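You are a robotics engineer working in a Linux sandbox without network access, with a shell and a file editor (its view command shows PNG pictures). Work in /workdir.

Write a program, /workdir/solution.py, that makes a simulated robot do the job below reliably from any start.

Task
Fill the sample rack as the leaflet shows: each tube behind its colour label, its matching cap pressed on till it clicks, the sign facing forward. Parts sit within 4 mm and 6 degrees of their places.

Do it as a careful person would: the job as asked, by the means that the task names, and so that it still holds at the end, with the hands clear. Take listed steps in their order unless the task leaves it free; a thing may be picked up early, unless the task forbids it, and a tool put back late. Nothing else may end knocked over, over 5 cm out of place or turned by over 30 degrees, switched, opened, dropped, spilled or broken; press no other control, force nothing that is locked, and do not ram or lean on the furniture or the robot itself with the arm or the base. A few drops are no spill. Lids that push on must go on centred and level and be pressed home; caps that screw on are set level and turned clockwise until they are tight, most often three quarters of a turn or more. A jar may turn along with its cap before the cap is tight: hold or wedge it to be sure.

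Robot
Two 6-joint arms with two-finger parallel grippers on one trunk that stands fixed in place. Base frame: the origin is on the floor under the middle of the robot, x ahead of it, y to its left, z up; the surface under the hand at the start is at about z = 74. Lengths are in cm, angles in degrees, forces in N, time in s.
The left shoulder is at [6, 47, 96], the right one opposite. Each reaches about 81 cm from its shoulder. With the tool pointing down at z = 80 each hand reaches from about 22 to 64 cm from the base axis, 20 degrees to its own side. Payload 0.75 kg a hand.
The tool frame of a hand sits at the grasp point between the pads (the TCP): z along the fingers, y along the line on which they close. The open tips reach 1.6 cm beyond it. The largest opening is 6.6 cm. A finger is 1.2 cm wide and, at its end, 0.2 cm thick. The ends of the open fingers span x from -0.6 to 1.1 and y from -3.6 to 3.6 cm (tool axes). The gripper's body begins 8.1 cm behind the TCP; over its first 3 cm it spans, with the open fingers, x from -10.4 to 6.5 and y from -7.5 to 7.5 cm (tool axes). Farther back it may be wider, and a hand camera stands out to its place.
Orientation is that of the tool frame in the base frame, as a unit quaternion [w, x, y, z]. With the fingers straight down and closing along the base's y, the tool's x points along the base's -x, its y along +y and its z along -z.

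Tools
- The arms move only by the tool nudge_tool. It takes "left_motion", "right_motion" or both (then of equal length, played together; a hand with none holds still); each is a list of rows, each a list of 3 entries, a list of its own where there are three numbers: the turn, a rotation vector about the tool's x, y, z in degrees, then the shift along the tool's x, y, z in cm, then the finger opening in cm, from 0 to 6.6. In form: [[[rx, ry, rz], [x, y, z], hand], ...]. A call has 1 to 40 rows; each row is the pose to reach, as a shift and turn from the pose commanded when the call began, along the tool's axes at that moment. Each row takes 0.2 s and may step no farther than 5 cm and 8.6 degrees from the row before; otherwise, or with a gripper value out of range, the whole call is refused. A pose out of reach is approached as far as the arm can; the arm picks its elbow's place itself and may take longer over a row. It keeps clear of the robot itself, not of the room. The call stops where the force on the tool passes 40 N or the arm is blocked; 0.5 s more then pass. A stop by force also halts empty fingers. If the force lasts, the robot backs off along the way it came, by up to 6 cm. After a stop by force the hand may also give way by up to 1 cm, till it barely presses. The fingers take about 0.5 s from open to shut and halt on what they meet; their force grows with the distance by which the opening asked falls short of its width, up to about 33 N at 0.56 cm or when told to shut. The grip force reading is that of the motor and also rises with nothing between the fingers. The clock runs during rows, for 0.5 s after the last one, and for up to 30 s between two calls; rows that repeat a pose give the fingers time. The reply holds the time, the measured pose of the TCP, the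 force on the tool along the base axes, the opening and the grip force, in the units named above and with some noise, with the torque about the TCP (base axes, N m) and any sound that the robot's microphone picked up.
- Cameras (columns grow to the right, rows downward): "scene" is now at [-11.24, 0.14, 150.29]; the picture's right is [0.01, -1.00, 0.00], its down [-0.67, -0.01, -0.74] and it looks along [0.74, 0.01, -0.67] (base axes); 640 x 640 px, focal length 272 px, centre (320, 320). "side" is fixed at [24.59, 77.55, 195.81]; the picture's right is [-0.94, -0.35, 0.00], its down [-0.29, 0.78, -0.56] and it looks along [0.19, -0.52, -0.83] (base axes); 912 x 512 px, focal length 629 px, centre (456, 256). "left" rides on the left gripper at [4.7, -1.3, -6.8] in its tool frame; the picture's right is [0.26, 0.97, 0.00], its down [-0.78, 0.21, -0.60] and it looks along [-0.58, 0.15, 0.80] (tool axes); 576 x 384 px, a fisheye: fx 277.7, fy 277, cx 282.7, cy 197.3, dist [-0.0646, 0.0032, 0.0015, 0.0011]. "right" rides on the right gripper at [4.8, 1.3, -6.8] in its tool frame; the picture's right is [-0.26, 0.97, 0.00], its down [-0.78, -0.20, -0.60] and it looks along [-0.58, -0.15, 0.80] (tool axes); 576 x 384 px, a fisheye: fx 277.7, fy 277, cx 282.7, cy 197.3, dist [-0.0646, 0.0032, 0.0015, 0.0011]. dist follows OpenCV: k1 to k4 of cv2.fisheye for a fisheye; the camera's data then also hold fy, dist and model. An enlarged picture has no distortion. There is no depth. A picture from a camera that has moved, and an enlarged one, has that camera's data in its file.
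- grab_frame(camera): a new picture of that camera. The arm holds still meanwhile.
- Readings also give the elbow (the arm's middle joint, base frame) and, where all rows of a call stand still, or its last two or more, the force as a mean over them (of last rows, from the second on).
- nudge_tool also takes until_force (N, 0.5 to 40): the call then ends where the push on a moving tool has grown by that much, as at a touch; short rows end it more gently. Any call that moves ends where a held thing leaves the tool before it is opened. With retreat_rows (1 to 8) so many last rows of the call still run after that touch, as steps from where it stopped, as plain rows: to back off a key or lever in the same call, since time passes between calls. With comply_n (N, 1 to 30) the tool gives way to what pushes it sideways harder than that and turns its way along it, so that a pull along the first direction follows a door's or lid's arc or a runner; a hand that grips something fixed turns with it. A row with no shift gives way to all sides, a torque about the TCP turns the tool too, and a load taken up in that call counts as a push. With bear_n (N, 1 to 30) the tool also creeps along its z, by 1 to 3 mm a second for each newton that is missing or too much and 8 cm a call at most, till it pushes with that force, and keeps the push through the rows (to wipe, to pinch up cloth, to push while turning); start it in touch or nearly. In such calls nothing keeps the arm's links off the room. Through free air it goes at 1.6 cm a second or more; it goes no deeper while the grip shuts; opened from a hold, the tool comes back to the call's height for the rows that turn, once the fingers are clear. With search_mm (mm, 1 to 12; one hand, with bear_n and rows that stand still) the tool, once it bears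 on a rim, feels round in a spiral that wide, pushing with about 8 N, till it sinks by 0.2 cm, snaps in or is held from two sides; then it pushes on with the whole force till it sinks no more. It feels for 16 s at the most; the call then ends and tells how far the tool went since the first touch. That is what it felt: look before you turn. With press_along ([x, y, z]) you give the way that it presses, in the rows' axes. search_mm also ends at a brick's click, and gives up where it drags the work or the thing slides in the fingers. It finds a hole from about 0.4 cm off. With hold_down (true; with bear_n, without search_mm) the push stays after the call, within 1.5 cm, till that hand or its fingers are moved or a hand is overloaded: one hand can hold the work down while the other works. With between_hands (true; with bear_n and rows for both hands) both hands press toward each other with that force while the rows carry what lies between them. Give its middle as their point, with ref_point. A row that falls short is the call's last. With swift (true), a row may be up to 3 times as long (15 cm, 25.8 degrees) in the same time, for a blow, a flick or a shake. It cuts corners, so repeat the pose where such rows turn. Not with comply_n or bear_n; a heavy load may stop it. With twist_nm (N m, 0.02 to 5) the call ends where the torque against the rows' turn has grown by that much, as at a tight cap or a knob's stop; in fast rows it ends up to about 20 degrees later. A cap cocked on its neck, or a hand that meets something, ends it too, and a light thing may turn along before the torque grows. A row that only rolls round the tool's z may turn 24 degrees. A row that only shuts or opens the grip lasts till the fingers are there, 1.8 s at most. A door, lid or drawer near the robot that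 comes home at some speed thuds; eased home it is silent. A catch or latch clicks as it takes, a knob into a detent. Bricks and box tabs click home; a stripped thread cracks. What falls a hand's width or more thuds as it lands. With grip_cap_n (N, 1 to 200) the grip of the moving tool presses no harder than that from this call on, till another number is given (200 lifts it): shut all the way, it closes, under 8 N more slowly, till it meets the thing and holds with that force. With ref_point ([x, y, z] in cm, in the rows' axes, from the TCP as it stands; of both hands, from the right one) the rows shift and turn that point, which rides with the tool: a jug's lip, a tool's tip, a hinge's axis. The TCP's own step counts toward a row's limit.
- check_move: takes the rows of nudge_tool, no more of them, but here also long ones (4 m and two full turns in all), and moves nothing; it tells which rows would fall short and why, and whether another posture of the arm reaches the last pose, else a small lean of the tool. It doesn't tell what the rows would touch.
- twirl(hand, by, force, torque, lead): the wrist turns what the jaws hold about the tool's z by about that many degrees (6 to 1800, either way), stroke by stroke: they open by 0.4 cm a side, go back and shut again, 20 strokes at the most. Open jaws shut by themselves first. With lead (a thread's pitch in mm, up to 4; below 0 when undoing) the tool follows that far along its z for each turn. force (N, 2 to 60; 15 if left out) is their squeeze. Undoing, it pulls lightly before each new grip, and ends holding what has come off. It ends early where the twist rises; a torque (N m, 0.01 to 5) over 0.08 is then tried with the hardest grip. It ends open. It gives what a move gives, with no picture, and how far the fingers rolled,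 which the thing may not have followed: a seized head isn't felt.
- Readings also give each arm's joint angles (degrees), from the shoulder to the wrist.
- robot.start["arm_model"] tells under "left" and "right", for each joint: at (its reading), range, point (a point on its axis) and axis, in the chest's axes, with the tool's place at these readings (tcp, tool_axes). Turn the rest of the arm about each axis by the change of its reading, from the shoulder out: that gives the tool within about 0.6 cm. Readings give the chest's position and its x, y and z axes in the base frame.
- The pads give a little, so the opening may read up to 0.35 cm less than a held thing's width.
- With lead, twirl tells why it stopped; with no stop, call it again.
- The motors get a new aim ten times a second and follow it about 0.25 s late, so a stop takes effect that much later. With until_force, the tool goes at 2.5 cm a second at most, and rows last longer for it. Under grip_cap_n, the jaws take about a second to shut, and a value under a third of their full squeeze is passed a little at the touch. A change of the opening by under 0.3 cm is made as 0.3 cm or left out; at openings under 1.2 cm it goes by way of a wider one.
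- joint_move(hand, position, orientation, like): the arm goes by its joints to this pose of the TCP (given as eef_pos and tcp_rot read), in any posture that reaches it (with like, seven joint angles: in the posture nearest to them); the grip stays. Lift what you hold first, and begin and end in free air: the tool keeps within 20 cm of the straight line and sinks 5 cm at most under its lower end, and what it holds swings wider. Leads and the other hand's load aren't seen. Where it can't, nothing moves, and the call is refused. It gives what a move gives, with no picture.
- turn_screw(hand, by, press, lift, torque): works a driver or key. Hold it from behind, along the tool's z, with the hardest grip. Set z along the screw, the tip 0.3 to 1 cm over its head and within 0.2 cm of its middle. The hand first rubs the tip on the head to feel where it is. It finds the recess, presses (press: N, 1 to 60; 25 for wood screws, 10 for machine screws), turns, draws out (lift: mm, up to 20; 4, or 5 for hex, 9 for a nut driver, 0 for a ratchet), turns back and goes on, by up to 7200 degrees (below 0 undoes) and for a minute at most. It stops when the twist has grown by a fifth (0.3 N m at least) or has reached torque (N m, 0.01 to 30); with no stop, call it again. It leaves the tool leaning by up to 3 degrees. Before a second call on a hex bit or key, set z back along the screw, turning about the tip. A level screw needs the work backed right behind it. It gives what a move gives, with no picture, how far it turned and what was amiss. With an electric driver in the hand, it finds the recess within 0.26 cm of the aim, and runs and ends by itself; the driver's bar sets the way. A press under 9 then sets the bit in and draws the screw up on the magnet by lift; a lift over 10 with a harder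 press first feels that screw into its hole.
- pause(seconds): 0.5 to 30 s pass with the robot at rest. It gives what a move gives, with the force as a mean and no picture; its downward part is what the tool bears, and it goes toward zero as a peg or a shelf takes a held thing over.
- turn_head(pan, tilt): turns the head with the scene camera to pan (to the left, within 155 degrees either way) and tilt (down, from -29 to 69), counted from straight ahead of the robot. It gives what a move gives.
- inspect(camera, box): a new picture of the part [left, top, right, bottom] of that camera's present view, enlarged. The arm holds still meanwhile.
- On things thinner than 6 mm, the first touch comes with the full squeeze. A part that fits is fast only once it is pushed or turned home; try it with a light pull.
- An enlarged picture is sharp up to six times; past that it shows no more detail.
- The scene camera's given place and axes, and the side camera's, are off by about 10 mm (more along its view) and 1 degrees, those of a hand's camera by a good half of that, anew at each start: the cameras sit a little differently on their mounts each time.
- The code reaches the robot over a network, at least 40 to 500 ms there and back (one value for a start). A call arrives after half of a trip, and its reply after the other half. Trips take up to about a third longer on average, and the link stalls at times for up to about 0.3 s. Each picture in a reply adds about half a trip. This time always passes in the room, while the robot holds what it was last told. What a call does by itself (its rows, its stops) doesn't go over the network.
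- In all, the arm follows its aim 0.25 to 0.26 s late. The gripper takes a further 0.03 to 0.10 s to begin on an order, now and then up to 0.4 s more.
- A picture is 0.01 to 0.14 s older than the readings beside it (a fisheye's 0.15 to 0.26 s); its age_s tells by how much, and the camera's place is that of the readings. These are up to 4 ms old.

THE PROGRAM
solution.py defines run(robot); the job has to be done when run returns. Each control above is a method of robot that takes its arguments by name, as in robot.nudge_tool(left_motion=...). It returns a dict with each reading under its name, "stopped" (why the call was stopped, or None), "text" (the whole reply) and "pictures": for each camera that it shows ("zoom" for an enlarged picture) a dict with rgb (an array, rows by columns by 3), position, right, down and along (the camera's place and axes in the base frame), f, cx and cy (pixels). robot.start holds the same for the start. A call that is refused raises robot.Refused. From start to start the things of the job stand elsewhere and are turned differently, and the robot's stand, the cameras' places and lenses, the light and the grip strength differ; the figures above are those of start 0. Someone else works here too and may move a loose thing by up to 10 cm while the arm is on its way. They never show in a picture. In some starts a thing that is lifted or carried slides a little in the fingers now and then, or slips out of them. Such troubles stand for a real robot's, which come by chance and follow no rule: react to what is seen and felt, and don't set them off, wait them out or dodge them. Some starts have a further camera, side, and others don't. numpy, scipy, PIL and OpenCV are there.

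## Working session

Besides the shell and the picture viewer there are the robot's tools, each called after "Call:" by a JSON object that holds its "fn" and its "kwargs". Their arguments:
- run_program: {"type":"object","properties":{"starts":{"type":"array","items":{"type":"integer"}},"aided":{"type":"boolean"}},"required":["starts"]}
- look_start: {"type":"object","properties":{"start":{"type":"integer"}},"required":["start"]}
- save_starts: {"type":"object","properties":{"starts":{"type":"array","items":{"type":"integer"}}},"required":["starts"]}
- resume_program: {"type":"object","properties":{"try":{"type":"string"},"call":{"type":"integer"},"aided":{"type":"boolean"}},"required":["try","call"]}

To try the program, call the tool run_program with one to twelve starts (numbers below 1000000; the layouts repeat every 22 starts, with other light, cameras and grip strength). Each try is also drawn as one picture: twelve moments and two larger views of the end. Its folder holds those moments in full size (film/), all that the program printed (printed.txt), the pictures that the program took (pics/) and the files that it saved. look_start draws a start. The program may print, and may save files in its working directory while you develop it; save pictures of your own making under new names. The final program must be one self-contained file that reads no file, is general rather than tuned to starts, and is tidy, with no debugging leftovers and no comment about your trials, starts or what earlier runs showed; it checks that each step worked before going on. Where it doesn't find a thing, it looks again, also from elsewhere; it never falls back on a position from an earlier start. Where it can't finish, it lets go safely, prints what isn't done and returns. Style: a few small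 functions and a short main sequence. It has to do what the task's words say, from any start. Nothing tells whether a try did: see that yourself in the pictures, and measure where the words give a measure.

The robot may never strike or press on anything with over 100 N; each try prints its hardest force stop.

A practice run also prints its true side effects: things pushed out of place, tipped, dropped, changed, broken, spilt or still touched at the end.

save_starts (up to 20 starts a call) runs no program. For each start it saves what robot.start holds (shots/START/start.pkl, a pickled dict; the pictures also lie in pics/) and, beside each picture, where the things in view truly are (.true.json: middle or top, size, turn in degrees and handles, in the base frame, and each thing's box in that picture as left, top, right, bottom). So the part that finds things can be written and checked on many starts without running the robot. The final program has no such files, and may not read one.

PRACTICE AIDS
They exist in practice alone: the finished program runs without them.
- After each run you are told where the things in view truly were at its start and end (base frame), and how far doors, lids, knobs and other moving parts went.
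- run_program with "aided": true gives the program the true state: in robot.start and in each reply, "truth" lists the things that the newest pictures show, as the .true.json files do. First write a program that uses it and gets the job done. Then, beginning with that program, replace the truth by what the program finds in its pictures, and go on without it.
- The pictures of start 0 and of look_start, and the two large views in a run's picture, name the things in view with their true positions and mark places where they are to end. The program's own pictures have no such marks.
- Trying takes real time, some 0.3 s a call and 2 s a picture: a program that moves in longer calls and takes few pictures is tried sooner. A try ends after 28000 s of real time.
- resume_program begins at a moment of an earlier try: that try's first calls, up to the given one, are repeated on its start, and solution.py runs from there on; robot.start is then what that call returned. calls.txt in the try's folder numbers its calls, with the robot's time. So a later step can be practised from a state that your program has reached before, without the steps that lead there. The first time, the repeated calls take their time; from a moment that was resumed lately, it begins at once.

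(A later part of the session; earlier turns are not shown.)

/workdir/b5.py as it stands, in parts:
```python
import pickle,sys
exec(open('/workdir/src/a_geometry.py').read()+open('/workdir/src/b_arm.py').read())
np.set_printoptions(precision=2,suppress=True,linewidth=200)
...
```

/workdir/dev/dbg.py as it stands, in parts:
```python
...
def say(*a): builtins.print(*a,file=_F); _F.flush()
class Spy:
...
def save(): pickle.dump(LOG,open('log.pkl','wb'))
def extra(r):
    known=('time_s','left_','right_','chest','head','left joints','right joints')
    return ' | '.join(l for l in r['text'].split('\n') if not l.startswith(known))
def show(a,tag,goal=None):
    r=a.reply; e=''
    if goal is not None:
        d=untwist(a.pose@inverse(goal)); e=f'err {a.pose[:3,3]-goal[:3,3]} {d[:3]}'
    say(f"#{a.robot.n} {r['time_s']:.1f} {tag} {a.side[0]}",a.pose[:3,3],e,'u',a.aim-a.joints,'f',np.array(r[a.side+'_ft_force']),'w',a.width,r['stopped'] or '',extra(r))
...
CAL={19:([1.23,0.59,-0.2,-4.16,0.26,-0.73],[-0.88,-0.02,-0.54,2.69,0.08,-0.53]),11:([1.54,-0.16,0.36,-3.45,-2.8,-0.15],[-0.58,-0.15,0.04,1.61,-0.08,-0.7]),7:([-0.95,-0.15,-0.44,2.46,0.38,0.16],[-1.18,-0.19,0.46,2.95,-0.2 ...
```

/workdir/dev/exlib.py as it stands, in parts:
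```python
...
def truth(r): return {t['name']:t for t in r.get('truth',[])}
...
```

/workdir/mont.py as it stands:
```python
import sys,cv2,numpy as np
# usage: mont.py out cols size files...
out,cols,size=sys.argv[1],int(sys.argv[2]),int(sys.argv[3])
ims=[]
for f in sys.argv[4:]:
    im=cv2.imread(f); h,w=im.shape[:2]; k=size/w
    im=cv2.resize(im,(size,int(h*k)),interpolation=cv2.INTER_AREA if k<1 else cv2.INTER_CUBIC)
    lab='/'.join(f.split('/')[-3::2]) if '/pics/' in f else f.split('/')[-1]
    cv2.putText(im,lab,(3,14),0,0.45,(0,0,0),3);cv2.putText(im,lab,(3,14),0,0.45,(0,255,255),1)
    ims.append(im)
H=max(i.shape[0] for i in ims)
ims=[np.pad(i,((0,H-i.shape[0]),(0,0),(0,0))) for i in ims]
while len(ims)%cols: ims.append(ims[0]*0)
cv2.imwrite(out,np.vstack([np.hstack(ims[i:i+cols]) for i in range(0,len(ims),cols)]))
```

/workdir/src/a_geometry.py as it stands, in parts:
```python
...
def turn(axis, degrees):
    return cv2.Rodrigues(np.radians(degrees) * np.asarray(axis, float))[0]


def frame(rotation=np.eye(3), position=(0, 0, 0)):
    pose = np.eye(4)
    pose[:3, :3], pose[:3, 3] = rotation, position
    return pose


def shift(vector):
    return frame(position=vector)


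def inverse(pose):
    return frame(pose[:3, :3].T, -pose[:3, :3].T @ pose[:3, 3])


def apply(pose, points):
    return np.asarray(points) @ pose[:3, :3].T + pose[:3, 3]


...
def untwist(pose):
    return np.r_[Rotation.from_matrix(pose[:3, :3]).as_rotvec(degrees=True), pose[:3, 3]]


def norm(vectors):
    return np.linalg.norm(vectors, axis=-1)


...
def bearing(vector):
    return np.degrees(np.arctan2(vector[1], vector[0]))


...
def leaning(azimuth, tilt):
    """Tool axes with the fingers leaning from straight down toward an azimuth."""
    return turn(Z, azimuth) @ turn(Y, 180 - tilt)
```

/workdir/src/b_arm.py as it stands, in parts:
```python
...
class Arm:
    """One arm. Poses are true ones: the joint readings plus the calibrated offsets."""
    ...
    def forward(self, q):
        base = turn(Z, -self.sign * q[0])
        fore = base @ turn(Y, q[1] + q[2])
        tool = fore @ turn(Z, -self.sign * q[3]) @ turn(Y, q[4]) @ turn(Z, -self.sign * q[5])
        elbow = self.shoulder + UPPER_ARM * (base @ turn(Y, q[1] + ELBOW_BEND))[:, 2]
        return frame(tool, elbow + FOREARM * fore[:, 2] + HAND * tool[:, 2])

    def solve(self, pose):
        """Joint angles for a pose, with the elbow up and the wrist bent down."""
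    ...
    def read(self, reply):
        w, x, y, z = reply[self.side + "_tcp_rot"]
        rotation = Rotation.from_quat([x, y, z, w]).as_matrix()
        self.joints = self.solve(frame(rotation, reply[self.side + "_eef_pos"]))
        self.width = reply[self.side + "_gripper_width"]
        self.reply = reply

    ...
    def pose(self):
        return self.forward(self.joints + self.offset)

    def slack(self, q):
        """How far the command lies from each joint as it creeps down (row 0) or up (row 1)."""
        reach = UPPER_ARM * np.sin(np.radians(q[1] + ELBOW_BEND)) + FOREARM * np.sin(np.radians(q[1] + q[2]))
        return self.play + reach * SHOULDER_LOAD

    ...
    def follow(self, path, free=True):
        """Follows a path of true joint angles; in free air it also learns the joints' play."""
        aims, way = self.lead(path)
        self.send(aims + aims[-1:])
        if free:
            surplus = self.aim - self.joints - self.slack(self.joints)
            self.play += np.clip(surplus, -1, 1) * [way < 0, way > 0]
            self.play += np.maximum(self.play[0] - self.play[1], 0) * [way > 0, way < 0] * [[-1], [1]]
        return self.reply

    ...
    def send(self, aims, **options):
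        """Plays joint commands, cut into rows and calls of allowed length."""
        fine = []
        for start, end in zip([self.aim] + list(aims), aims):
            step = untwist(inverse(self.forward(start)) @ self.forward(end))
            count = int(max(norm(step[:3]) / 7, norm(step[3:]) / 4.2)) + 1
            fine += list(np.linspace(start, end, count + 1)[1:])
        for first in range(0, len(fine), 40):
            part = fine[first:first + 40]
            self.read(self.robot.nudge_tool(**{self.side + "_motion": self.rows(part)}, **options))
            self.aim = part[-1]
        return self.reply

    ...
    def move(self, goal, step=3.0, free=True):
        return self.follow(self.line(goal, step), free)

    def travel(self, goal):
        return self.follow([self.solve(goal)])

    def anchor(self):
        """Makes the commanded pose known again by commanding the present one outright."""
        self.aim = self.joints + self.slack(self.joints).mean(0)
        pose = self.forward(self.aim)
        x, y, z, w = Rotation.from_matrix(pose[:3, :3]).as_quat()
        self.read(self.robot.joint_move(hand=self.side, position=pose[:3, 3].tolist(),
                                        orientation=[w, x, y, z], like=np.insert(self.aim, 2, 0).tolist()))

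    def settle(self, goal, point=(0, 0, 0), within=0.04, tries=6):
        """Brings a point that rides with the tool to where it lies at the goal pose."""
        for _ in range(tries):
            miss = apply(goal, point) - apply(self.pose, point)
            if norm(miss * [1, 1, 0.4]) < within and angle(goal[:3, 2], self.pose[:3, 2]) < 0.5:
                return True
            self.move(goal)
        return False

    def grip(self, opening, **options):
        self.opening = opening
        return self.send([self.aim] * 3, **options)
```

```bash
cd /workdir && cat runs/011_start19/out.txt | cut -c1-130
```

```text
roll [ 0.01 -0.02  0.05  0.01  0.1  -0.03] [50.6, 14.6, 0.0, 84.9, 0.0, 58.6, 0.0] [9.4, -11.1, 1.1]
roll [ 0.01 -0.02  0.05  0.02  0.1  -0.03] [50.6, 14.5, 0.0, 84.9, 0.0, 58.5, 0.0] [8.5, -10.0, 0.8]
roll [ 0.06 -0.12  0.56  0.02  0.07 -0.05] [50.6, 14.4, 0.0, 85.0, 0.1, 58.3, -0.6] [8.3, -12.5, 2.5]
roll [ 0.11 -0.27  0.55  0.02  0.1  -0.06] [50.6, 14.4, 0.0, 85.1, 0.2, 58.3, -0.7] [5.5, -8.7, -0.8]
roll [ 0.11 -0.27  0.55  0.03  0.11 -0.08] [50.6, 14.4, 0.0, 85.1, 0.2, 58.3, -0.7] [6.3, -8.1, -0.5]
roll [ 0.11 -0.27  0.55  0.02  0.11 -0.08] [50.5, 14.4, 0.0, 85.1, 0.2, 58.3, -0.7] [6.5, -7.7, -0.2]
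roll [-0.22 -0.22  0.72  0.04  0.19 -0.1 ] [50.5, 14.3, 0.0, 85.1, -0.2, 58.3, -0.6] [3.4, -1.8, -2.9]
roll [-0.24 -0.23  0.62  0.06  0.17 -0.13] [50.6, 14.3, 0.0, 85.1, -0.3, 58.4, -0.5] [2.6, -2.6, -2.9]
roll [-0.24 -0.44  1.14  0.02  0.14 -0.09] [50.6, 14.3, 0.0, 85.2, -0.2, 58.1, -1.0] [8.7, -10.8, 1.3]
roll [-0.24 -0.44  1.14  0.03  0.14 -0.09] [50.6, 14.3, 0.0, 85.2, -0.2, 58.1, -1.0] [8.9, -11.8, 1.7]
roll [-0.24 -0.44  1.14  0.05  0.14 -0.09] [50.6, 14.3, 0.0, 85.3, -0.2, 58.1, -1.0] [8.7, -10.6, 0.8]
roll [-0.24 -0.44  1.14  0.04  0.14 -0.1 ] [50.6, 14.2, 0.0, 85.3, -0.2, 58.0, -1.0] [7.1, -8.7, 1.0]
roll [-0.24 -0.44  1.14  0.05  0.14 -0.12] [50.6, 14.2, 0.0, 85.3, -0.2, 58.0, -1.0] [7.6, -9.2, 0.7]
roll [-0.17 -0.18  1.49  0.1   0.12 -0.18] [50.6, 14.2, 0.0, 85.2, -0.1, 58.4, -1.5] [3.0, -2.8, -1.3]
roll [-0.11 -0.35  1.53  0.03  0.12 -0.19] [50.6, 14.2, 0.0, 85.2, -0.1, 58.2, -1.5] [6.3, -5.6, 0.4]
roll [-0.11 -0.35  1.53  0.02  0.12 -0.2 ] [50.6, 14.2, 0.0, 85.2, -0.1, 58.2, -1.5] [5.8, -6.7, -0.1]
roll [-0.11 -0.35  1.53  0.05  0.12 -0.23] [50.6, 14.1, 0.0, 85.2, -0.1, 58.2, -1.5] [6.4, -7.1, -1.0]
roll [-0.16 -0.45  1.54  0.04  0.13 -0.24] [50.6, 14.1, 0.0, 85.2, -0.2, 58.2, -1.4] [0.7, 0.0, -3.9]
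roll [-0.04 -0.34  1.89 -0.03  0.1  -0.37] [50.6, 14.1, 0.0, 84.9, -0.1, 58.6, -1.9] [-1.1, 1.5, -4.9]
roll [-0.09 -0.44  1.89 -0.06  0.1  -0.4 ] [50.6, 14.1, 0.0, 84.9, -0.1, 58.6, -1.9] [-1.9, 1.5, -4.7]
roll [-0.09 -0.44  1.89 -0.09  0.08 -0.44] [50.6, 14.1, 0.0, 84.9, 0.0, 58.6, -1.9] [-1.5, 0.4, -3.7]
roll [-0.09 -0.64  2.42 -0.17  0.13 -0.43] [50.6, 14.1, 0.0, 84.9, -0.1, 58.3, -2.2] [2.3, -4.0, -1.0]
lat [-0.   -0.   -0.   -0.    0.   -0.01] [50.6, 14.1, 0.0, 84.9, -0.1, 58.4, -2.2] [6.8, -8.1, 2.0]
lat [ 0.   -0.   -0.    0.    0.01 -0.01] [50.6, 14.0, 0.0, 84.9, -0.1, 58.4, -2.2] [4.2, -6.1, -0.4]
lat [-0.12  0.04 -0.08  0.01  0.03 -0.02] [50.6, 14.0, 0.0, 84.9, -0.1, 58.4, -2.2] [1.9, -2.9, -1.2]
lat [-0.12  0.04 -0.08  0.01  0.05 -0.04] [50.5, 14.0, 0.0, 84.9, -0.1, 58.4, -2.3] [2.0, -3.6, -2.3]
lat [-0.12  0.04 -0.08  0.    0.18 -0.05] [50.4, 14.0, 0.0, 84.9, -0.1, 58.4, -2.4] [4.5, -6.8, 0.6]
lat [-0.12  0.04 -0.08  0.02  0.18 -0.06] [50.4, 14.0, 0.0, 84.9, -0.1, 58.4, -2.4] [5.2, -8.7, 1.6]
lat [-0.12  0.04 -0.08  0.02  0.19 -0.06] [50.4, 14.0, 0.0, 85.0, -0.1, 58.4, -2.4] [4.9, -7.1, 2.1]
lat [-0.12  0.04 -0.08  0.04  0.22 -0.07] [50.4, 14.0, 0.0, 85.0, 0.0, 58.4, -2.5] [4.0, -6.5, 0.9]
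lat [-0.12  0.04 -0.08  0.05  0.23 -0.06] [50.3, 13.9, 0.0, 85.0, 0.0, 58.4, -2.6] [1.5, -3.5, -2.0]
lat [-0.12  0.04 -0.08  0.05  0.27 -0.07] [50.3, 13.9, 0.0, 85.0, 0.0, 58.4, -2.6] [4.6, -7.0, 0.1]
lat [-0.12  0.04 -0.08  0.06  0.28 -0.07] [50.2, 13.9, 0.0, 85.0, 0.0, 58.4, -2.6] [4.2, -5.9, 0.1]
lat [ 0.   -0.    0.    0.02  0.33 -0.08] [50.2, 13.9, 0.0, 85.0, 0.0, 58.4, -2.7] [3.0, -5.2, -0.7]
lat [-0.07 -0.11 -0.09  0.03  0.36 -0.08] [50.2, 13.9, 0.0, 85.0, 0.1, 58.4, -2.7] [1.7, -2.2, -1.2]
lat [-0.07 -0.11 -0.09  0.03  0.36 -0.1 ] [50.1, 13.9, 0.0, 85.0, 0.1, 58.4, -2.7] [1.3, -1.2, -0.7]
lat [-0.07 -0.11 -0.09  0.02  0.36 -0.11] [50.1, 13.9, 0.0, 85.0, 0.1, 58.4, -2.7] [1.8, -1.7, -1.4]
lat [-0.07 -0.11 -0.09  0.04  0.45 -0.13] [50.0, 13.9, 0.0, 85.0, 0.1, 58.4, -2.9] [1.9, -3.9, -0.4]
lat [-0.07 -0.11 -0.09  0.04  0.46 -0.14] [50.0, 13.9, 0.0, 85.0, 0.1, 58.4, -2.9] [2.1, -3.9, 0.2]
lat [-0.07 -0.11 -0.09  0.04  0.46 -0.15] [50.0, 13.8, 0.0, 85.0, 0.1, 58.4, -2.9] [1.3, -2.9, 0.5]
lat [-0.07 -0.11 -0.09  0.05  0.49 -0.15] [49.9, 13.8, 0.0, 85.0, 0.2, 58.4, -3.0] [-3.0, 2.5, -4.3]
lat [-0.07 -0.11 -0.09  0.02  0.58 -0.18] [49.8, 13.8, 0.0, 85.0, 0.2, 58.4, -3.2] [0.1, -1.4, -2.6]
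lat [-0.07 -0.11 -0.09  0.02  0.6  -0.19] [49.8, 13.8, 0.0, 84.9, 0.2, 58.4, -3.2] [4.0, -6.0, 1.4]
lat [-0.07 -0.11 -0.09  0.06  0.71 -0.18] [49.7, 13.8, 0.0, 85.0, 0.3, 58.4, -3.3] [3.3, -5.5, 0.9]
pitch [0. 0. 0. 0. 0. 0.] [49.7, 13.8, 0.0, 85.0, 0.3, 58.4, -3.3] [2.8, -4.5, 1.0]
pitch [ 0.   -0.    0.   -0.    0.01 -0.01] [49.6, 13.8, 0.0, 85.0, 0.3, 58.4, -3.4] [-1.3, 1.3, -2.2]
pitch [-0.05 -0.1   0.01 -0.01  0.02 -0.02] [49.6, 13.8, 0.0, 85.0, 0.3, 58.4, -3.4] [1.5, -2.2, -1.2]
pitch [ 0.05  0.35 -0.01  0.05  0.01 -0.09] [49.6, 13.8, 0.0, 84.8, 0.3, 58.9, -3.4] [-5.3, 4.7, -4.5]
pitch [ 0.05  0.35 -0.01  0.01 -0.01 -0.19] [49.6, 13.8, 0.0, 84.6, 0.3, 59.1, -3.4] [-3.6, 4.6, -4.7]
pitch [ 0.05  0.35 -0.01  0.   -0.   -0.2 ] [49.6, 13.8, 0.0, 84.6, 0.3, 59.1, -3.4] [-2.7, 3.5, -3.7]
pitch [ 0.12  0.21  0.08 -0.01 -0.01 -0.21] [49.6, 13.8, 0.0, 84.6, 0.3, 59.1, -3.4] [-2.9, 3.4, -2.7]
pitch [ 0.12  0.21  0.08 -0.16  0.01 -0.42] [49.6, 13.8, 0.0, 84.1, 0.3, 59.6, -3.4] [-6.3, 7.8, -4.5]
pitch [ 0.12  0.21  0.08 -0.18  0.01 -0.43] [49.6, 13.8, 0.0, 84.1, 0.3, 59.6, -3.4] [-0.6, 1.8, -1.0]
pitch [ 0.12  0.21  0.08 -0.19  0.01 -0.44] [49.6, 13.8, 0.0, 84.1, 0.3, 59.6, -3.4] [-1.5, 2.6, -1.1]
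pitch [ 0.12  0.21  0.08 -0.19  0.   -0.44] [49.6, 13.8, 0.0, 84.0, 0.3, 59.6, -3.4] [-1.0, 0.6, -1.1]
pitch [ 0.12  0.21  0.08 -0.19  0.   -0.44] [49.6, 13.8, 0.0, 84.0, 0.3, 59.6, -3.4] [-1.1, -0.3, 0.1]
pitch [ 0.06  0.63  0.05 -0.15  0.02 -0.64] [49.6, 13.8, 0.0, 83.6, 0.3, 60.5, -3.3] [-5.9, 6.8, -2.5]
pitch [ 0.07  0.36  0.09 -0.24  0.   -0.65] [49.6, 13.8, 0.0, 83.6, 0.3, 60.2, -3.4] [0.5, -0.6, 1.4]
pitch [ 0.09  0.47 -0.07 -0.24 -0.03 -0.65] [49.7, 13.8, 0.0, 83.6, 0.3, 60.2, -3.3] [-0.3, 1.0, 1.1]
pitch [ 0.04  0.88 -0.05 -0.18 -0.03 -0.77] [49.7, 13.8, 0.0, 83.3, 0.3, 60.9, -3.3] [-5.4, 7.5, -4.1]
pitch [ 0.04  0.88 -0.05 -0.18 -0.03 -0.77] [49.7, 13.8, 0.0, 83.3, 0.3, 61.0, -3.3] [-2.6, 3.6, -1.2]
pitch [ 0.04  0.88 -0.05 -0.18 -0.03 -0.78] [49.7, 13.8, 0.0, 83.3, 0.3, 61.0, -3.3] [-2.2, 3.5, -1.7]
pitch [ 0.04  0.88 -0.05 -0.19 -0.03 -0.78] [49.7, 13.8, 0.0, 83.3, 0.3, 61.0, -3.3] [-3.0, 3.5, -0.4]
pitch [ 0.04  0.88 -0.05 -0.19 -0.03 -0.78] [49.7, 13.8, 0.0, 83.3, 0.3, 61.0, -3.3] [-2.7, 3.2, 0.3]
pitch [ 0.05  1.16  0.   -0.04 -0.05 -0.78] [49.7, 13.8, 0.0, 83.2, 0.3, 61.4, -3.3] [-7.6, 8.5, -4.2]
pitch [ 0.05  1.16  0.   -0.06 -0.05 -0.79] [49.7, 13.8, 0.0, 83.2, 0.3, 61.4, -3.3] [-7.0, 7.9, -4.6]
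zero [-0.   -0.    0.   -0.01 -0.01 -0.01] [49.7, 13.8, 0.0, 83.2, 0.3, 61.4, -3.3] [-7.2, 8.0, -3.9]
zero [-0.   -0.    0.   -0.03 -0.   -0.01] [49.7, 13.8, 0.0, 83.1, 0.3, 61.4, -3.3] [-6.6, 7.8, -2.8]
zero [-0.   -0.    0.   -0.04 -0.   -0.01] [49.7, 13.9, 0.0, 83.1, 0.3, 61.4, -3.3] [-5.6, 7.1, -2.4]
zero [-0.   -0.    0.   -0.06  0.   -0.03] [49.7, 13.9, 0.0, 83.1, 0.3, 61.4, -3.3] [-5.4, 6.5, -3.1]
zero [-0.   -0.    0.   -0.08  0.   -0.03] [49.7, 13.9, 0.0, 83.0, 0.3, 61.4, -3.3] [-6.1, 6.1, -2.6]
zero [-0.   -0.    0.   -0.1   0.   -0.04] [49.7, 13.9, 0.0, 83.0, 0.3, 61.4, -3.3] [-5.1, 5.5, -1.9]
```

```bash
cd /workdir && python3 - <<'E'
s=open('src/b_arm.py').read()
a=s.index('        fine = []'); b=s.index('        for first in range(0, len(fine), 40):')
s=s[:a]+'''        fine = []
        for start, end in zip([self.aim] + list(aims), aims):
            for count in itertools.count(1):
                piece = np.linspace(start, end, count + 1)
                poses = [self.forward(q) for q in piece]
                steps = np.array([untwist(inverse(a) @ b) for a, b in zip(poses, poses[1:])])
                if norm(steps[:, :3]).max() < 7.5 and norm(steps[:, 3:]).max() < 4.5:
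                    break
            fine += list(piece[1:])
'''+s[b:]
s=s.replace("self.play += np.clip(surplus, -1, 1) *","self.play += 0.5 * np.clip(surplus, -1, 1) *")
s=s.replace("within=0.04, tries=6","within=0.12, tries=5").replace("goal[:3, 2], self.pose[:3, 2]) < 0.5","goal[:3, 2], self.pose[:3, 2]) < 0.8")
open('src/b_arm.py','w').write(s)
E
cat >> dev/dbg.py <<'E'
def setup(robot):
    robot=Spy(robot); A=Arm(robot,'left'),Arm(robot,'right')
    x=robot.truth['sample rack']['centre'][0]; n={53.7:19,56.2:11,54.4:7}[x]
    for a,c in zip(A,CAL[n]):
        a.offset=np.array(c); a.anchor(); a.travel(frame(leaning(0,0),[30,45*a.sign,105]))
    robot.grab_frame(camera='scene')
    return robot,A
def tr(robot,name):
    t=robot.truth[name]; return t['centre'],t.get('tilt'),t['foot_top_z'],t['yaw']
def rack_pose(robot):
    t=robot.truth['sample rack']; return frame(turn(Z,t['yaw']),[*t['centre'][:2],74])
def zoom(robot,a,box=(90,0,490,240)): return robot.inspect(camera=a.side,box=list(box))
def about(p,R): return shift(p)@frame(R)@shift(-np.array(p))
E
cat > dev/e7.py <<'E'
def run(robot):
    robot,(L,R)=setup(robot); name='blue button tube'
    c=np.array(robot.truth[name]['centre']); p=np.r_[c[:2],81.6]
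    G=frame(leaning(bearing(p-L.shoulder),22),p)
    L.opening=5; L.travel(shift([0,0,12])@G); L.move(shift([0,0,4])@G); zoom(robot,L); L.move(G,1); L.settle(G); show(L,'at',G); zoom(robot,L)
    L.grip(0); show(L,'shut',G); say(tr(robot,name)); zoom(robot,L)
    hold=inverse(L.pose)@shift([*robot.truth[name]['centre'][:2],74])
    L.move(shift([0,0,14])@G); zoom(robot,L); say(tr(robot,name))
    H=apply(rack_pose(robot),[-11.375,-4.5,3.6]); az=bearing(H-L.shoulder); spin=turn(Z,az-bearing(p-L.shoulder))
    u=turn(Z,az)@X; v=turn(Z,az)@Y
    def tool(pos,R=np.eye(3)): return frame(R@spin,pos)@inverse(hold)
    L.travel(tool(H+[0,0,8]))
    def state(tag):
        foot=(L.pose@hold)[:3,3]-H; t=tr(robot,name)
        say(f'#{robot.n} {L.reply["time_s"]}',tag,'foot',np.array([foot@u,foot@v,foot[2]]),'true',np.array([(t[0]-H)@u,(t[0]-H)@v]),t[1],round(t[2][0]-H[2],2),L.reply['left_ft_force'],L.reply['stopped'] or '',extra(L.reply))
    for mode in ('plain','search','tilt'):
      for du,dv in ((0,0),(.25,0),(-.25,0),(0,.25),(0,-.25))[:1 if mode=='plain' else 5]:
        P=H+u*du+v*dv; say('--',mode,du,dv)
        if mode!='tilt':
            L.move(tool(P+[0,0,2])); L.move(tool(P+[0,0,.5]),1); L.settle(tool(P+[0,0,.5]),hold[:3,3]); state('hover'); zoom(robot,L,(200,0,440,140))
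            L.move(tool(P+[0,0,-.6]),.3,free=False); state('down')
            if mode=='search':
                L.send([L.aim]*2,bear_n=8,search_mm=6,press_along=(L.forward(L.aim)[:3,:3].T@-Z).tolist()); state('search')
            else: L.move(tool(P+[0,0,-3]),.5,free=False); state('push')
        else:
            K=turn(v,-9)
            L.move(tool(P+u*.4+[0,0,2],K)); L.move(tool(P+u*.4+[0,0,.7],K),1); L.settle(tool(P+u*.4+[0,0,.7],K),hold[:3,3]); state('hover')
            L.move(tool(P+u*.4+[0,0,-.5],K),.3,free=False); state('down')
            L.follow([L.solve(tool(P+u*d+[0,0,-.7],K)) for d in np.linspace(.4,-.4,5)],False); state('slide'); zoom(robot,L,(200,0,440,140))
            L.move(tool(P+[0,0,-1.6]),.5,free=False); state('erect')
            L.move(tool(P+[0,0,-3]),.5,free=False); state('push')
        L.move(shift([0,0,4])@L.pose,1,free=False)
        if mode=='search': state('lifted'); L.anchor()
        L.move(tool(H+[0,0,5])); state('out')
    say(tr(robot,'sample rack'))
    save()
E
cat src/a_geometry.py src/b_arm.py dev/dbg.py dev/e7.py > solution.py
```

```text
(no output)
```

Call:
{"fn": "run_program", "kwargs": {"starts": [19], "aided": true}}

```text
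start 19: the program ran to its end; ended at 233 s after 121 calls; force stops 0; side effects: bt blue is still touched; picture: runs/012_start19/film.png
truly, at the start (base frame, cm): sample rack middle [53.7, -1.3, 79.9], turned -88.0 degrees; black button tube middle [65.3, 37.8, 78.8], turned -74.0 degrees; red button tube middle [42.0, -13.3, 78.8], turned -108.0 degrees; blue button tube middle [49.9, 26.4, 78.8], turned -68.0 degrees; yellow button tube middle [52.6, -32.8, 78.8], turned 135.0 degrees; green button tube middle [62.2, 24.7, 78.8], turned -76.0 degrees; pink button tube middle [59.1, -35.6, 78.8], turned -93.0 degrees; orange button tube middle [66.2, 11.0, 78.8], turned -108.0 degrees; purple button tube middle [54.2, -20.8, 78.8], turned -60.0 degrees; header sign middle [74.3, 30.1, 79.2], turned -118.0 degrees; black tube cap middle [41.1, -27.8, 75.0], turned 75.0 degrees; red tube cap middle [34.8, 32.7, 75.0], turned -13.0 degrees; blue tube cap middle [53.7, -43.8, 75.0], turned 167.0 degrees; yellow tube cap middle [35.1, 10.4, 75.0], turned -120.0 degrees; green tube cap middle [45.1, -21.6, 75.0], turned 68.0 degrees; pink tube cap middle [45.9, 18.6, 75.0], turned -166.0 degrees
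truly, at the end (base frame, cm): sample rack middle [53.9, -1.7, 79.9], turned -88.0 degrees; black button tube middle [65.3, 37.8, 78.8], turned -74.0 degrees; red button tube middle [42.0, -13.3, 78.8], turned -108.0 degrees; blue button tube middle [47.9, 10.7, 88.3], turned -83.0 degrees; yellow button tube middle [52.6, -32.8, 78.8], turned 135.0 degrees; green button tube middle [62.2, 24.7, 78.8], turned -76.0 degrees; pink button tube middle [59.1, -35.6, 78.8], turned -93.0 degrees; orange button tube middle [66.2, 11.0, 78.8], turned -108.0 degrees; purple button tube middle [54.2, -20.8, 78.8], turned -60.0 degrees; header sign middle [74.3, 30.1, 79.2], turned -118.0 degrees; black tube cap middle [41.1, -27.8, 75.0], turned 75.0 degrees; red tube cap middle [34.8, 32.7, 75.0], turned -13.0 degrees; blue tube cap middle [53.7, -43.8, 75.0], turned 167.0 degrees; yellow tube cap middle [35.1, 10.4, 75.0], turned -120.0 degrees; green tube cap middle [45.1, -21.6, 75.0], turned 68.0 degrees; pink tube cap middle [45.9, 18.6, 75.0], turned -166.0 degrees
```

```bash
cd /workdir && cat runs/012_start19/out.txt | cut -c1-260
```

```text
#14 18.3 at l [49.91 26.44 81.68] err [0.01 0.04 0.08] [-0.24 -0.17 -0.11] u [ 0.24  0.01 -1.12 -0.69  0.39  0.89] f [-5.   2.2  2.8] w 5.0  
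#16 19.7 shut l [49.87 26.31 81.68] err [-0.03 -0.09  0.08] [-0.12 -0.08  0.05] u [ 0.   -0.05 -0.95 -0.18  0.15  0.09] f [-9.5  3.9  2. ] w 2.54  
([49.8, 26.2, 78.8], 1, [74.0, 83.6], -68.0)
([49.7, 26.3, 92.8], 1, [88.0, 97.5], -68.0)
-- plain 0 0
#24 29.0 hover foot [-0.03  0.02  0.32] true [0.08 0.05] 1 0.3 [5.1, -4.5, -5.7]  
#26 30.8 down foot [ 0.14 -0.06 -0.66] true [ 0.14 -0.02] 3 -0.8 [-0.9, 1.6, 3.3]  
#27 32.8 push foot [ 0.28 -0.11 -2.59] true [ 0.14 -0.02] 3 -2.6 [2.5, -2.4, 11.4]  
#29 36.0 out foot [0.03 0.2  5.01] true [0.01 0.13] 3 4.9 [1.3, -0.1, -8.3]  
-- search 0 0
#31 38.7 hover foot [ 0.05 -0.09  0.58] true [ 0.07 -0.09] 3 0.5 [0.8, -0.1, 4.9]  
#33 40.5 down foot [ 0.12 -0.08 -0.34] true [ 0.07 -0.09] 3 -0.4 [1.5, -2.0, 4.9]  
#34 59.1 search foot [ 0.24  0.04 -2.71] true [0.08 0.05] 2 -2.6 [-17.3, 7.3, 13.8]  the left tool went since the first touch: [0.09, 0.17, -0.12]
#35 61.1 lifted foot [ 0.07 -0.02 -2.05] true [-0.06  0.06] 2 -2.0 [0.4, -3.6, -8.9]  
#37 63.5 out foot [0.1  0.25 4.81] true [0.01 0.13] 3 4.8 [-0.2, 0.0, -7.5]  
-- search 0.25 0
#39 66.0 hover foot [ 0.25 -0.05  0.5 ] true [ 0.14 -0.02] 3 0.5 [0.7, -1.4, 4.4]  
#41 67.9 down foot [ 0.21  0.08 -0.68] true [0.15 0.12] 3 -0.6 [1.7, -1.6, 5.0]  
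#42 86.3 search foot [ 0.28 -0.24 -2.82] true [-0.08 -0.22] 3 -2.6 [6.5, 1.8, 11.6]  the left tool went since the first touch: [-0.39, -0.1, -0.13]
#43 88.0 lifted foot [-0.21 -0.21 -1.97] true [-0.44 -0.26] 5 -1.9 [8.3, -1.4, -8.5]  
#45 90.4 out foot [-0.02  0.19  5.14] true [-0.05  0.2 ] 2 5.3 [-0.6, -0.6, -7.6]  
-- search -0.25 0
#48 94.6 hover foot [-0.24 -0.06  0.44] true [-0.28  0.01] 2 0.6 [11.8, -11.7, -3.8]  
#50 96.4 down foot [-0.15 -0.06 -0.43] true [-0.14 -0.  ] 2 -0.2 [-0.6, -0.5, 5.3]  
#51 99.9 search foot [ 0.16 -0.13 -2.88] true [ 0.   -0.01] 0 -2.6 [4.0, -3.3, 3.3] stopped in row 2 (left hand): it sank and bears again, or is held from two sides; the commanded pose is now the measured one the left tool went since the first touch: [0.17, -0
#52 101.9 lifted foot [ 0.61 -0.26 -0.29] true [-0.01 -0.15] 7 -0.2 [-0.1, 0.4, -7.2]  
#54 104.0 out foot [-0.14 -0.34  4.91] true [-0.52 -0.33] 10 4.9 [-0.1, 0.4, -6.9]  
-- search 0 0.25
#56 106.6 hover foot [-0.01  0.35  0.52] true [-0.47  0.38] 11 0.6 [-4.1, 2.0, 1.6]  
#58 108.5 down foot [ 0.13  0.24 -0.34] true [-0.26  0.29] 10 -0.2 [3.0, -1.1, 6.8]  
#59 125.6 search foot [-0.06 -0.23 -0.49] true [-0.51 -0.19] 3 -0.1 [10.7, -9.4, 11.7]  the left tool went since the first touch: [-0.67, -0.01, -0.16]
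#60 127.4 lifted foot [-1.36 -0.34  2.53] true [-1.72 -0.31] 2 2.9 [0.7, -0.2, -7.2]  
#62 129.4 out foot [0.11 0.25 5.02] true [-0.05  0.2 ] 4 5.4 [-12.1, 8.9, -1.8]  
-- search 0 -0.25
#64 132.1 hover foot [ 0.09 -0.24  0.57] true [-0.08 -0.22] 4 0.9 [0.2, 0.4, 3.7]  
#66 134.0 down foot [ 0.13 -0.42 -0.53] true [-0.03 -0.44] 4 -0.2 [2.8, -1.6, 5.8]  
#67 147.7 search foot [ 0.84 -0.16 -2.89] true [ 0.43 -0.04] 8 -2.5 [1.7, -1.0, 3.7] stopped in row 2 (left hand): it sank and bears again, or is held from two sides; the commanded pose is now the measured one the left tool went since the first touch: [0.55, 0
#68 149.5 lifted foot [ 1.69 -0.59 -0.25] true [ 0.9  -0.29] 8 0.0 [0.4, 0.4, -6.9]  
#70 151.7 out foot [-0.07  0.09  4.94] true [-0.42  0.02] 13 5.2 [0.5, -0.1, -7.1]  
-- tilt 0 0
#73 155.6 hover foot [0.42 0.01 0.67] true [-0.77  0.11] 4 1.0 [-10.0, 7.1, 1.2]  
#74 157.4 down foot [ 0.39 -0.09 -0.43] true [-0.78 -0.03] 4 -0.1 [1.5, -1.2, 4.3]  
#75 159.4 slide foot [-0.2  -0.12 -0.37] true [-1.42 -0.05] 3 0.0 [11.3, -8.5, -3.8]  
#77 162.4 erect foot [ 0.48 -0.07 -0.64] true [ 0.   -0.01] 12 -0.3 [-10.7, 8.0, 7.8]  
#78 164.4 push foot [ 1.13 -0.12 -0.73] true [ 0.43 -0.04] 13 -0.4 [-2.4, 0.0, 17.2]  
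#80 167.6 out foot [0.05 0.17 5.1 ] true [-0.41  0.16] 17 5.4 [0.1, -0.2, -7.1]  
-- tilt 0.25 0
#82 170.3 hover foot [0.66 0.04 0.53] true [-0.63  0.1 ] 8 0.8 [0.4, 0.0, 3.9]  
#83 172.1 down foot [ 0.57  0.03 -0.41] true [-0.69  0.18] 8 -0.1 [1.1, -0.5, 5.1]  
#84 174.0 slide foot [-0.13  0.06 -0.33] true [-1.41  0.09] 7 -0.1 [11.0, -9.4, -2.8]  
#86 177.1 erect foot [ 0.71  0.04 -0.67] true [0.15 0.12] 16 -0.3 [-10.3, 7.4, 5.6]  
#87 179.1 push foot [ 1.48 -0.05 -0.8 ] true [0.64 0.01] 19 -0.5 [2.9, -2.6, 15.9]  
#89 182.4 out foot [-0.08  0.09  5.05] true [-0.7   0.04] 22 5.4 [1.0, -1.2, -7.0]  
-- tilt -0.25 0
#92 186.3 hover foot [ 0.22 -0.03  0.76] true [-1.2  0. ] 13 1.0 [1.4, -1.4, 3.6]  
#93 188.3 down foot [ 0.2   0.24 -0.35] true [-1.18  0.29] 13 -0.1 [0.9, -0.2, 5.5]  
#94 190.3 slide foot [-0.38 -0.21 -0.32] true [-1.85 -0.16] 12 -0.1 [11.2, -8.3, -2.5]  
#96 193.4 erect foot [ 0.12 -0.12 -0.63] true [-0.5  -0.05] 21 -0.3 [-11.4, 8.0, 4.4]  
#97 195.3 push foot [ 0.91 -0.05 -0.76] true [-0.14 -0.  ] 25 -0.4 [1.3, -2.0, 16.5]  
#99 198.7 out foot [0.16 0.04 5.22] true [-0.56  0.03] 25 5.4 [3.0, -2.0, -7.0]  
-- tilt 0 0.25
#103 203.8 hover foot [0.52 0.24 0.65] true [-0.96  0.34] 16 0.6 [11.6, -8.2, -3.5]  
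#104 205.6 down foot [ 0.69  0.14 -0.15] true [-0.83  0.19] 15 -0.2 [-5.0, 4.8, 4.8]  
#105 207.5 slide foot [ 0.    0.14 -0.1 ] true [-1.61  0.17] 15 -0.2 [10.7, -8.7, -3.8]  
#107 210.8 erect foot [ 0.59  0.3  -0.52] true [-0.26  0.29] 26 -0.3 [-10.2, 8.1, 6.1]  
#108 213.0 push foot [ 1.46  0.37 -0.71] true [0.17 0.4 ] 30 -0.4 [4.7, -4.8, 17.1]  
#110 216.1 out foot [ 0.05 -0.07  5.25] true [-0.99 -0.08] 34 5.7 [2.5, -1.2, -7.1]  
-- tilt 0 -0.25
#114 221.2 hover foot [ 0.29 -0.26  0.81] true [-1.43 -0.19] 25 0.9 [2.1, -2.5, -7.5]  
#115 223.2 down foot [ 0.43  0.   -0.38] true [-1.34  0.01] 25 -0.3 [-1.3, 1.6, 5.4]  
#116 225.2 slide foot [ 0.03 -0.25 -0.31] true [-1.79 -0.24] 25 -0.3 [11.4, -8.3, -3.8]  
#118 228.2 erect foot [ 0.45 -0.26 -0.84] true [-0.65 -0.18] 34 -0.4 [-10.2, 8.5, 5.3]  
#119 230.2 push foot [ 1.24 -0.19 -1.16] true [-0.22 -0.21] 40 -0.5 [2.0, -2.9, 13.7]  
#121 233.4 out foot [0.1  0.02 5.11] true [-1.14 -0.07] 43 5.9 [0.9, -0.7, -7.9]  
([53.9, -1.7, 79.9], 0, [74.0, 85.8], -88.0)
```

```bash
cd /workdir && cat > dev/e8.py <<'E'
def run(robot):
    robot,(L,R)=setup(robot); name='blue button tube'
    c=np.array(robot.truth[name]['centre']); p=np.r_[c[:2],82]
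    def pick(p,at,op):
        G=frame(leaning(bearing(p-L.shoulder),22),p)@shift(-np.array(at))
        L.opening=op; L.travel(shift([0,0,16])@G); L.move(shift([0,0,4])@G); zoom(robot,L); L.move(G,1); L.settle(G); show(L,'at',G); zoom(robot,L)
        L.grip(0); show(L,'shut',G); zoom(robot,L); return G
    G=pick(p,[.2,0,.3],5)
    hold=inverse(L.pose)@shift([*robot.truth[name]['centre'][:2],74])
    L.move(shift([0,0,14])@G); zoom(robot,L); say(tr(robot,name))
    H=apply(rack_pose(robot),[-11.375,-4.5,3.6]); az=bearing(H-L.shoulder); spin=turn(Z,az-bearing(p-L.shoulder))
    u=turn(Z,az)@X; v=turn(Z,az)@Y
    def tool(pos,R=np.eye(3)): return frame(R@spin,pos)@inverse(hold)
    L.travel(tool(H+[0,0,8]))
    def state(tag):
        foot=(L.pose@hold)[:3,3]-H; t=tr(robot,name)
        say(f'#{robot.n} {L.reply["time_s"]}',tag,'foot',np.array([foot@u,foot@v,foot[2]]),'true',np.array([(t[0]-H)@u,(t[0]-H)@v]),t[1],round(t[2][0]-H[2],2),L.reply['left_ft_force'],L.width,L.reply['stopped'] or '',extra(L.reply))
    P=H-u*.08
    L.move(tool(P+[0,0,2]))
    for i in range(5):
        L.move(tool(P+[0,0,.5]),1); L.settle(tool(P+[0,0,.5]),hold[:3,3]); state('hover')
        L.move(tool(P+[0,0,-.8]),.3,free=False); state('down')
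        if tr(robot,name)[2][0]-H[2]<-.4: break
    L.move(tool(P+[0,0,-3]),.5,free=False); state('push'); L.grip(4.5); state('open'); L.move(shift([0,0,6])@L.pose); state('up'); zoom(robot,L)
    H=np.r_[robot.truth[name]['centre'][:2],robot.truth[name]['foot_top_z'][1]]; say(H)
    name='yellow tube cap'; p=np.r_[robot.truth[name]['centre'][:2],75.0]
    G=pick(p,[.3,0,.95],5.2); say(tr(robot,name))
    hold=inverse(L.pose)@shift([*robot.truth[name]['centre'][:2],74]); spin=turn(Z,az-bearing(p-L.shoulder))
    L.move(shift([0,0,16])@G); zoom(robot,L); say(tr(robot,name))
    L.travel(tool(H+[0,0,5]))
    for du,dv in ((0,0),(.2,0),(-.2,0),(0,.2),(0,-.2),(.4,0),(-.4,0),(0,.4),(0,0)):
        P=H+u*du+v*dv; say('--',du,dv)
        L.move(tool(P+[0,0,2])); L.move(tool(P+[0,0,.5]),1); L.settle(tool(P+[0,0,.5]),hold[:3,3]); state('hover'); zoom(robot,L,(160,40,440,320))
        L.move(tool(P+[0,0,-1.0]),.3,free=False); state('down'); say('   tube',tr(robot,'blue button tube'))
    zoom(robot,L,(160,40,440,320))
    for i in range(7):
        L.send([L.solve(shift([0,0,-1])@L.forward(L.aim))]*2); state('press')
        if 'click' in L.reply['text']: break
    zoom(robot,L,(160,40,440,320))
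    L.send([L.joints+L.slack(L.joints).mean(0)]*2); state('relax'); L.grip(5); L.move(shift([0,0,4])@L.pose); state('up'); zoom(robot,L,(160,0,440,280))
    L.travel(frame(leaning(0,0),[30,45,105]))
    v=robot.start['pictures']['scene']; d=H-v['position']; w=[v['cx']+v['f']*d@v['right']/(d@v['along']),v['cy']+v['f']*d@v['down']/(d@v['along'])]
    robot.inspect(camera='scene',box=[int(w[0]-25),int(w[1]-25),int(w[0]+25),int(w[1]+25)])
    say(tr(robot,'sample rack'),tr(robot,name),tr(robot,'blue button tube'))
    save()
E
cat src/a_geometry.py src/b_arm.py dev/dbg.py dev/e8.py > solution.py
```

```text
(no output)
```

Call:
{"fn": "run_program", "kwargs": {"starts": [19], "aided": true}}

```text
start 19: the program ran to its end; ended at 124 s after 107 calls; force stops 0; side effects: none; picture: runs/013_start19/film.png
truly, at the start (base frame, cm): sample rack middle [53.7, -1.3, 79.9], turned -88.0 degrees; black button tube middle [65.3, 37.8, 78.8], turned -74.0 degrees; red button tube middle [42.0, -13.3, 78.8], turned -108.0 degrees; blue button tube middle [49.9, 26.4, 78.8], turned -68.0 degrees; yellow button tube middle [52.6, -32.8, 78.8], turned 135.0 degrees; green button tube middle [62.2, 24.7, 78.8], turned -76.0 degrees; pink button tube middle [59.1, -35.6, 78.8], turned -93.0 degrees; orange button tube middle [66.2, 11.0, 78.8], turned -108.0 degrees; purple button tube middle [54.2, -20.8, 78.8], turned -60.0 degrees; header sign middle [74.3, 30.1, 79.2], turned -118.0 degrees; black tube cap middle [41.1, -27.8, 75.0], turned 75.0 degrees; red tube cap middle [34.8, 32.7, 75.0], turned -13.0 degrees; blue tube cap middle [53.7, -43.8, 75.0], turned 167.0 degrees; yellow tube cap middle [35.1, 10.4, 75.0], turned -120.0 degrees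; green tube cap middle [45.1, -21.6, 75.0], turned 68.0 degrees; pink tube cap middle [45.9, 18.6, 75.0], turned -166.0 degrees
truly, at the end (base frame, cm): sample rack middle [53.7, -1.2, 79.9], turned -88.0 degrees; black button tube middle [65.3, 37.8, 78.8], turned -74.0 degrees; red button tube middle [42.0, -13.3, 78.8], turned -108.0 degrees; blue button tube middle [48.8, 9.9, 79.8], turned -77.0 degrees; yellow button tube middle [52.6, -32.8, 78.8], turned 135.0 degrees; green button tube middle [62.2, 24.7, 78.8], turned -76.0 degrees; pink button tube middle [59.1, -35.6, 78.8], turned -93.0 degrees; orange button tube middle [66.2, 11.0, 78.8], turned -108.0 degrees; purple button tube middle [54.2, -20.8, 78.8], turned -60.0 degrees; header sign middle [74.3, 30.1, 79.2], turned -118.0 degrees; black tube cap middle [41.1, -27.8, 75.0], turned 75.0 degrees; red tube cap middle [34.8, 32.7, 75.0], turned -13.0 degrees; blue tube cap middle [53.7, -43.8, 75.0], turned 167.0 degrees; yellow tube cap middle [48.8, 9.9, 84.4], turned -111.0 degrees; green tube cap middle [45.1, -21.6, 75.0], turned 68.0 degrees; pink tube cap middle [45.9, 18.6, 75.0], turned -166.0 degrees
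```

```bash
cd /workdir && cat runs/013_start19/out.txt | cut -c1-260; ls runs/013_start19/pics/*zoom.png | xargs -n1 basename | tr '\n' ' '
```

```text
#10 13.8 at l [49.9  26.42 82.23] err [-0.07  0.05 -0.12] [0.   0.36 0.34] u [ 0.08 -2.35 -0.04  0.06 -0.23 -0.07] f [11.  -4.3 -4.4] w 5.0  
#12 15.3 shut l [49.93 26.39 82.28] err [-0.04  0.02 -0.07] [-0.15  0.28  0.43] u [ 0.08 -2.3  -0.05 -0.09 -0.13 -0.06] f [10.1 -4.6  0.2] w 2.56  
([50.1, 26.3, 93.0], 2, [88.2, 97.8], -69.0)
#23 27.8 hover foot [0.   0.12 0.65] true [0.01 0.13] 1 0.6 [13.7, -9.4, -3.9] 2.56  
#24 29.8 down foot [-0.14 -0.15 -1.12] true [-0.07 -0.08] 1 -1.1 [2.3, -1.9, 3.7] 2.54  
#25 31.6 push foot [ 0.15 -0.09 -2.61] true [0.08 0.05] 1 -2.6 [-3.0, 2.4, 12.4] 2.54  
#26 33.0 open foot [-0.15 -0.06 -3.55] true [-0.06  0.06] 0 -2.6 [0.0, 0.1, 3.6] 4.45  
#27 34.3 up foot [ 0.1  -0.04  2.6 ] true [-0.06  0.06] 0 -2.6 [-1.0, -0.9, -6.4] 4.45  
[48.8 10.  84.5]
#35 43.5 at l [35.08 10.46 76.09] err [ 0.03 -0.    0.09] [-0.13 -0.05 -0.  ] u [-0.15 -2.24 -0.05  0.11 -0.34 -0.25] f [ 5.6 -7.  -6.8] w 5.15  
#37 45.0 shut l [35.1  10.45 76.08] err [ 0.04 -0.01  0.09] [-0.41 -0.3  -0.06] u [-0.14 -2.2  -0.3   0.11  0.23 -0.18] f [ 6.2 -8.2 -1.4] w 3.01  
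([35.2, 10.4, 75.0], 0, [74.0, 75.9], -121.0)
([35.2, 10.6, 90.8], 0, [89.8, 91.7], -120.0)
-- 0 0
#46 55.3 hover foot [-0.02  0.01  0.61] true [-0.15 -0.13] 0 0.7 [9.0, -7.2, -4.2] 3.01  
#48 57.6 down foot [ 0.2  -0.13 -0.05] true [ 0.12 -0.29] 1 0.0 [-5.8, 6.1, 9.2] 3.01  
   tube ([48.9, 9.9, 79.8], 2, [75.0, 84.6], -83.0)
-- 0.2 0
#51 61.3 hover foot [0.11 0.05 0.56] true [-0.01 -0.14] 0 0.6 [-7.8, 6.2, 2.5] 3.01  
#53 63.6 down foot [ 0.26  0.23 -1.03] true [0.08 0.07] 1 -0.9 [1.4, -1.6, 5.1] 3.01  
   tube ([48.8, 9.9, 79.8], 1, [75.0, 84.6], -82.0)
-- -0.2 0
#57 68.6 hover foot [-0.19 -0.07  0.36] true [-0.3  -0.26] 1 0.4 [12.7, -10.1, -3.6] 3.01  
#59 70.7 down foot [ 0.21 -0.13 -0.09] true [ 0.12 -0.29] 2 -0.1 [1.5, 1.3, 9.9] 3.01  
   tube ([48.9, 9.8, 79.8], 2, [75.0, 84.6], -82.0)
-- 0 0.2
#61 73.3 hover foot [-0.06  0.16  0.36] true [-0.14  0.01] 0 0.4 [2.8, -0.4, 4.8] 3.01  
#63 75.4 down foot [ 0.18  0.08 -0.27] true [ 0.07 -0.08] 1 -0.2 [0.7, -0.3, 8.0] 3.01  
   tube ([48.8, 9.9, 79.8], 0, [75.0, 84.5], -82.0)
-- 0 -0.2
#67 80.3 hover foot [-0.01 -0.11  0.4 ] true [-0.16 -0.27] 0 0.4 [-4.2, 4.7, 1.4] 3.01  
#69 82.4 down foot [ 0.54  0.01 -0.24] true [ 0.41 -0.17] 1 -0.2 [6.2, -2.2, 11.5] 3.0  
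   tube ([48.9, 9.8, 79.8], 2, [75.0, 84.6], -82.0)
-- 0.4 0
#72 86.1 hover foot [ 0.36 -0.04  0.37] true [ 0.2  -0.23] 1 0.4 [12.3, -11.3, -2.1] 3.0  
#74 88.2 down foot [ 0.49  0.19 -0.35] true [0.36 0.05] 8 -0.5 [-5.2, 4.0, 8.8] 2.99  
   tube ([48.8, 10.0, 79.8], 1, [75.0, 84.5], -83.0)
-- -0.4 0
#78 93.0 hover foot [-0.49  0.04  0.53] true [-0.57 -0.1 ] 10 0.3 [10.8, -7.7, -4.7] 2.99  
#80 95.5 down foot [-0.25 -0.01  0.01] true [-0.37 -0.19] 4 0.0 [-3.3, 3.1, 11.1] 2.99  
   tube ([48.9, 9.7, 79.8], 4, [74.9, 84.7], -82.0)
-- 0 0.4
#85 101.7 hover foot [0.07 0.46 0.53] true [-0.06  0.22] 5 0.4 [11.3, -9.0, -2.7] 2.98  
#87 104.0 down foot [ 0.42  0.54 -0.04] true [0.24 0.34] 4 -0.1 [3.3, -3.1, 10.2] 2.98  
   tube ([48.9, 9.8, 79.8], 3, [75.0, 84.6], -83.0)
-- 0 0
#90 107.6 hover foot [0.09 0.04 0.62] true [-0.01 -0.14] 5 0.5 [-10.6, 9.5, -0.5] 2.98  
#92 109.9 down foot [-0.02 -0.07 -0.86] true [-0.09 -0.21] 5 -0.9 [3.8, -0.8, 4.7] 2.98  
   tube ([48.6, 10.0, 79.8], 1, [75.0, 84.6], -82.0)
#94 111.0 press foot [ 0.34 -0.07 -1.05] true [ 0.2  -0.23] 4 -1.1 [0.0, -0.1, 8.3] 2.98  
#95 111.9 press foot [ 0.78 -0.1  -1.08] true [ 0.62 -0.26] 3 -1.1 [1.4, 0.8, 16.8] 2.98  
#96 112.9 press foot [ 1.1  -0.06 -1.2 ] true [ 0.9  -0.28] 6 -1.3 [0.4, 0.4, 22.2] 2.98  heard: snap
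#97 113.9 press foot [ 1.39 -0.08 -1.27] true [ 1.12 -0.22] 8 -1.3 [-2.3, 2.5, 27.2] 2.98  
#98 114.8 press foot [ 1.64 -0.03 -1.44] true [ 1.34 -0.17] 9 -1.4 [-5.7, 6.0, 31.3] 2.99  
#99 115.8 press foot [ 1.72 -0.12 -3.19] true [ 0.76 -0.27] 6 -1.3 [-2.4, 2.3, 26.0] 2.65  
#100 116.8 press foot [ 1.68 -0.   -4.54] true [ 0.63 -0.12] 4 -1.2 [0.4, 0.4, 24.7] 2.32  
#102 118.0 relax foot [ 1.68 -0.01 -4.51] true [ 0.63 -0.12] 4 -1.2 [-0.9, -0.3, 1.6] 2.3  
#104 120.8 up foot [ 1.88 -0.11 -0.6 ] true [-0.08 -0.07] 0 -1.1 [-0.9, 0.3, -5.7] 5.0  
([53.7, -1.2, 79.9], 0, [74.0, 85.8], -88.0) ([48.8, 9.9, 84.4], 0, [83.4, 85.3], -111.0) ([48.8, 9.9, 79.8], 0, [75.0, 84.5], -77.0)
009_zoom.png 013_zoom.png 015_zoom.png 017_zoom.png 033_zoom.png 037_zoom.png 043_zoom.png 045_zoom.png 047_zoom.png 056_zoom.png 062_zoom.png 069_zoom.png 074_zoom.png 081_zoom.png 087_zoom.png 094_zoom.png 103_zoom.png 109_zoom.png 111_zoom.png 120_zoom.png 125_zoom.png 127_zoom.png 
```

```bash
cd /workdir && P=runs/013_start19/pics; python3 mont.py v/m.png 4 440 $P/033_zoom.png $P/037_zoom.png $P/045_zoom.png $P/047_zoom.png $P/062_zoom.png $P/111_zoom.png $P/125_zoom.png $P/127_zoom.png
```

```text
(no output)
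```

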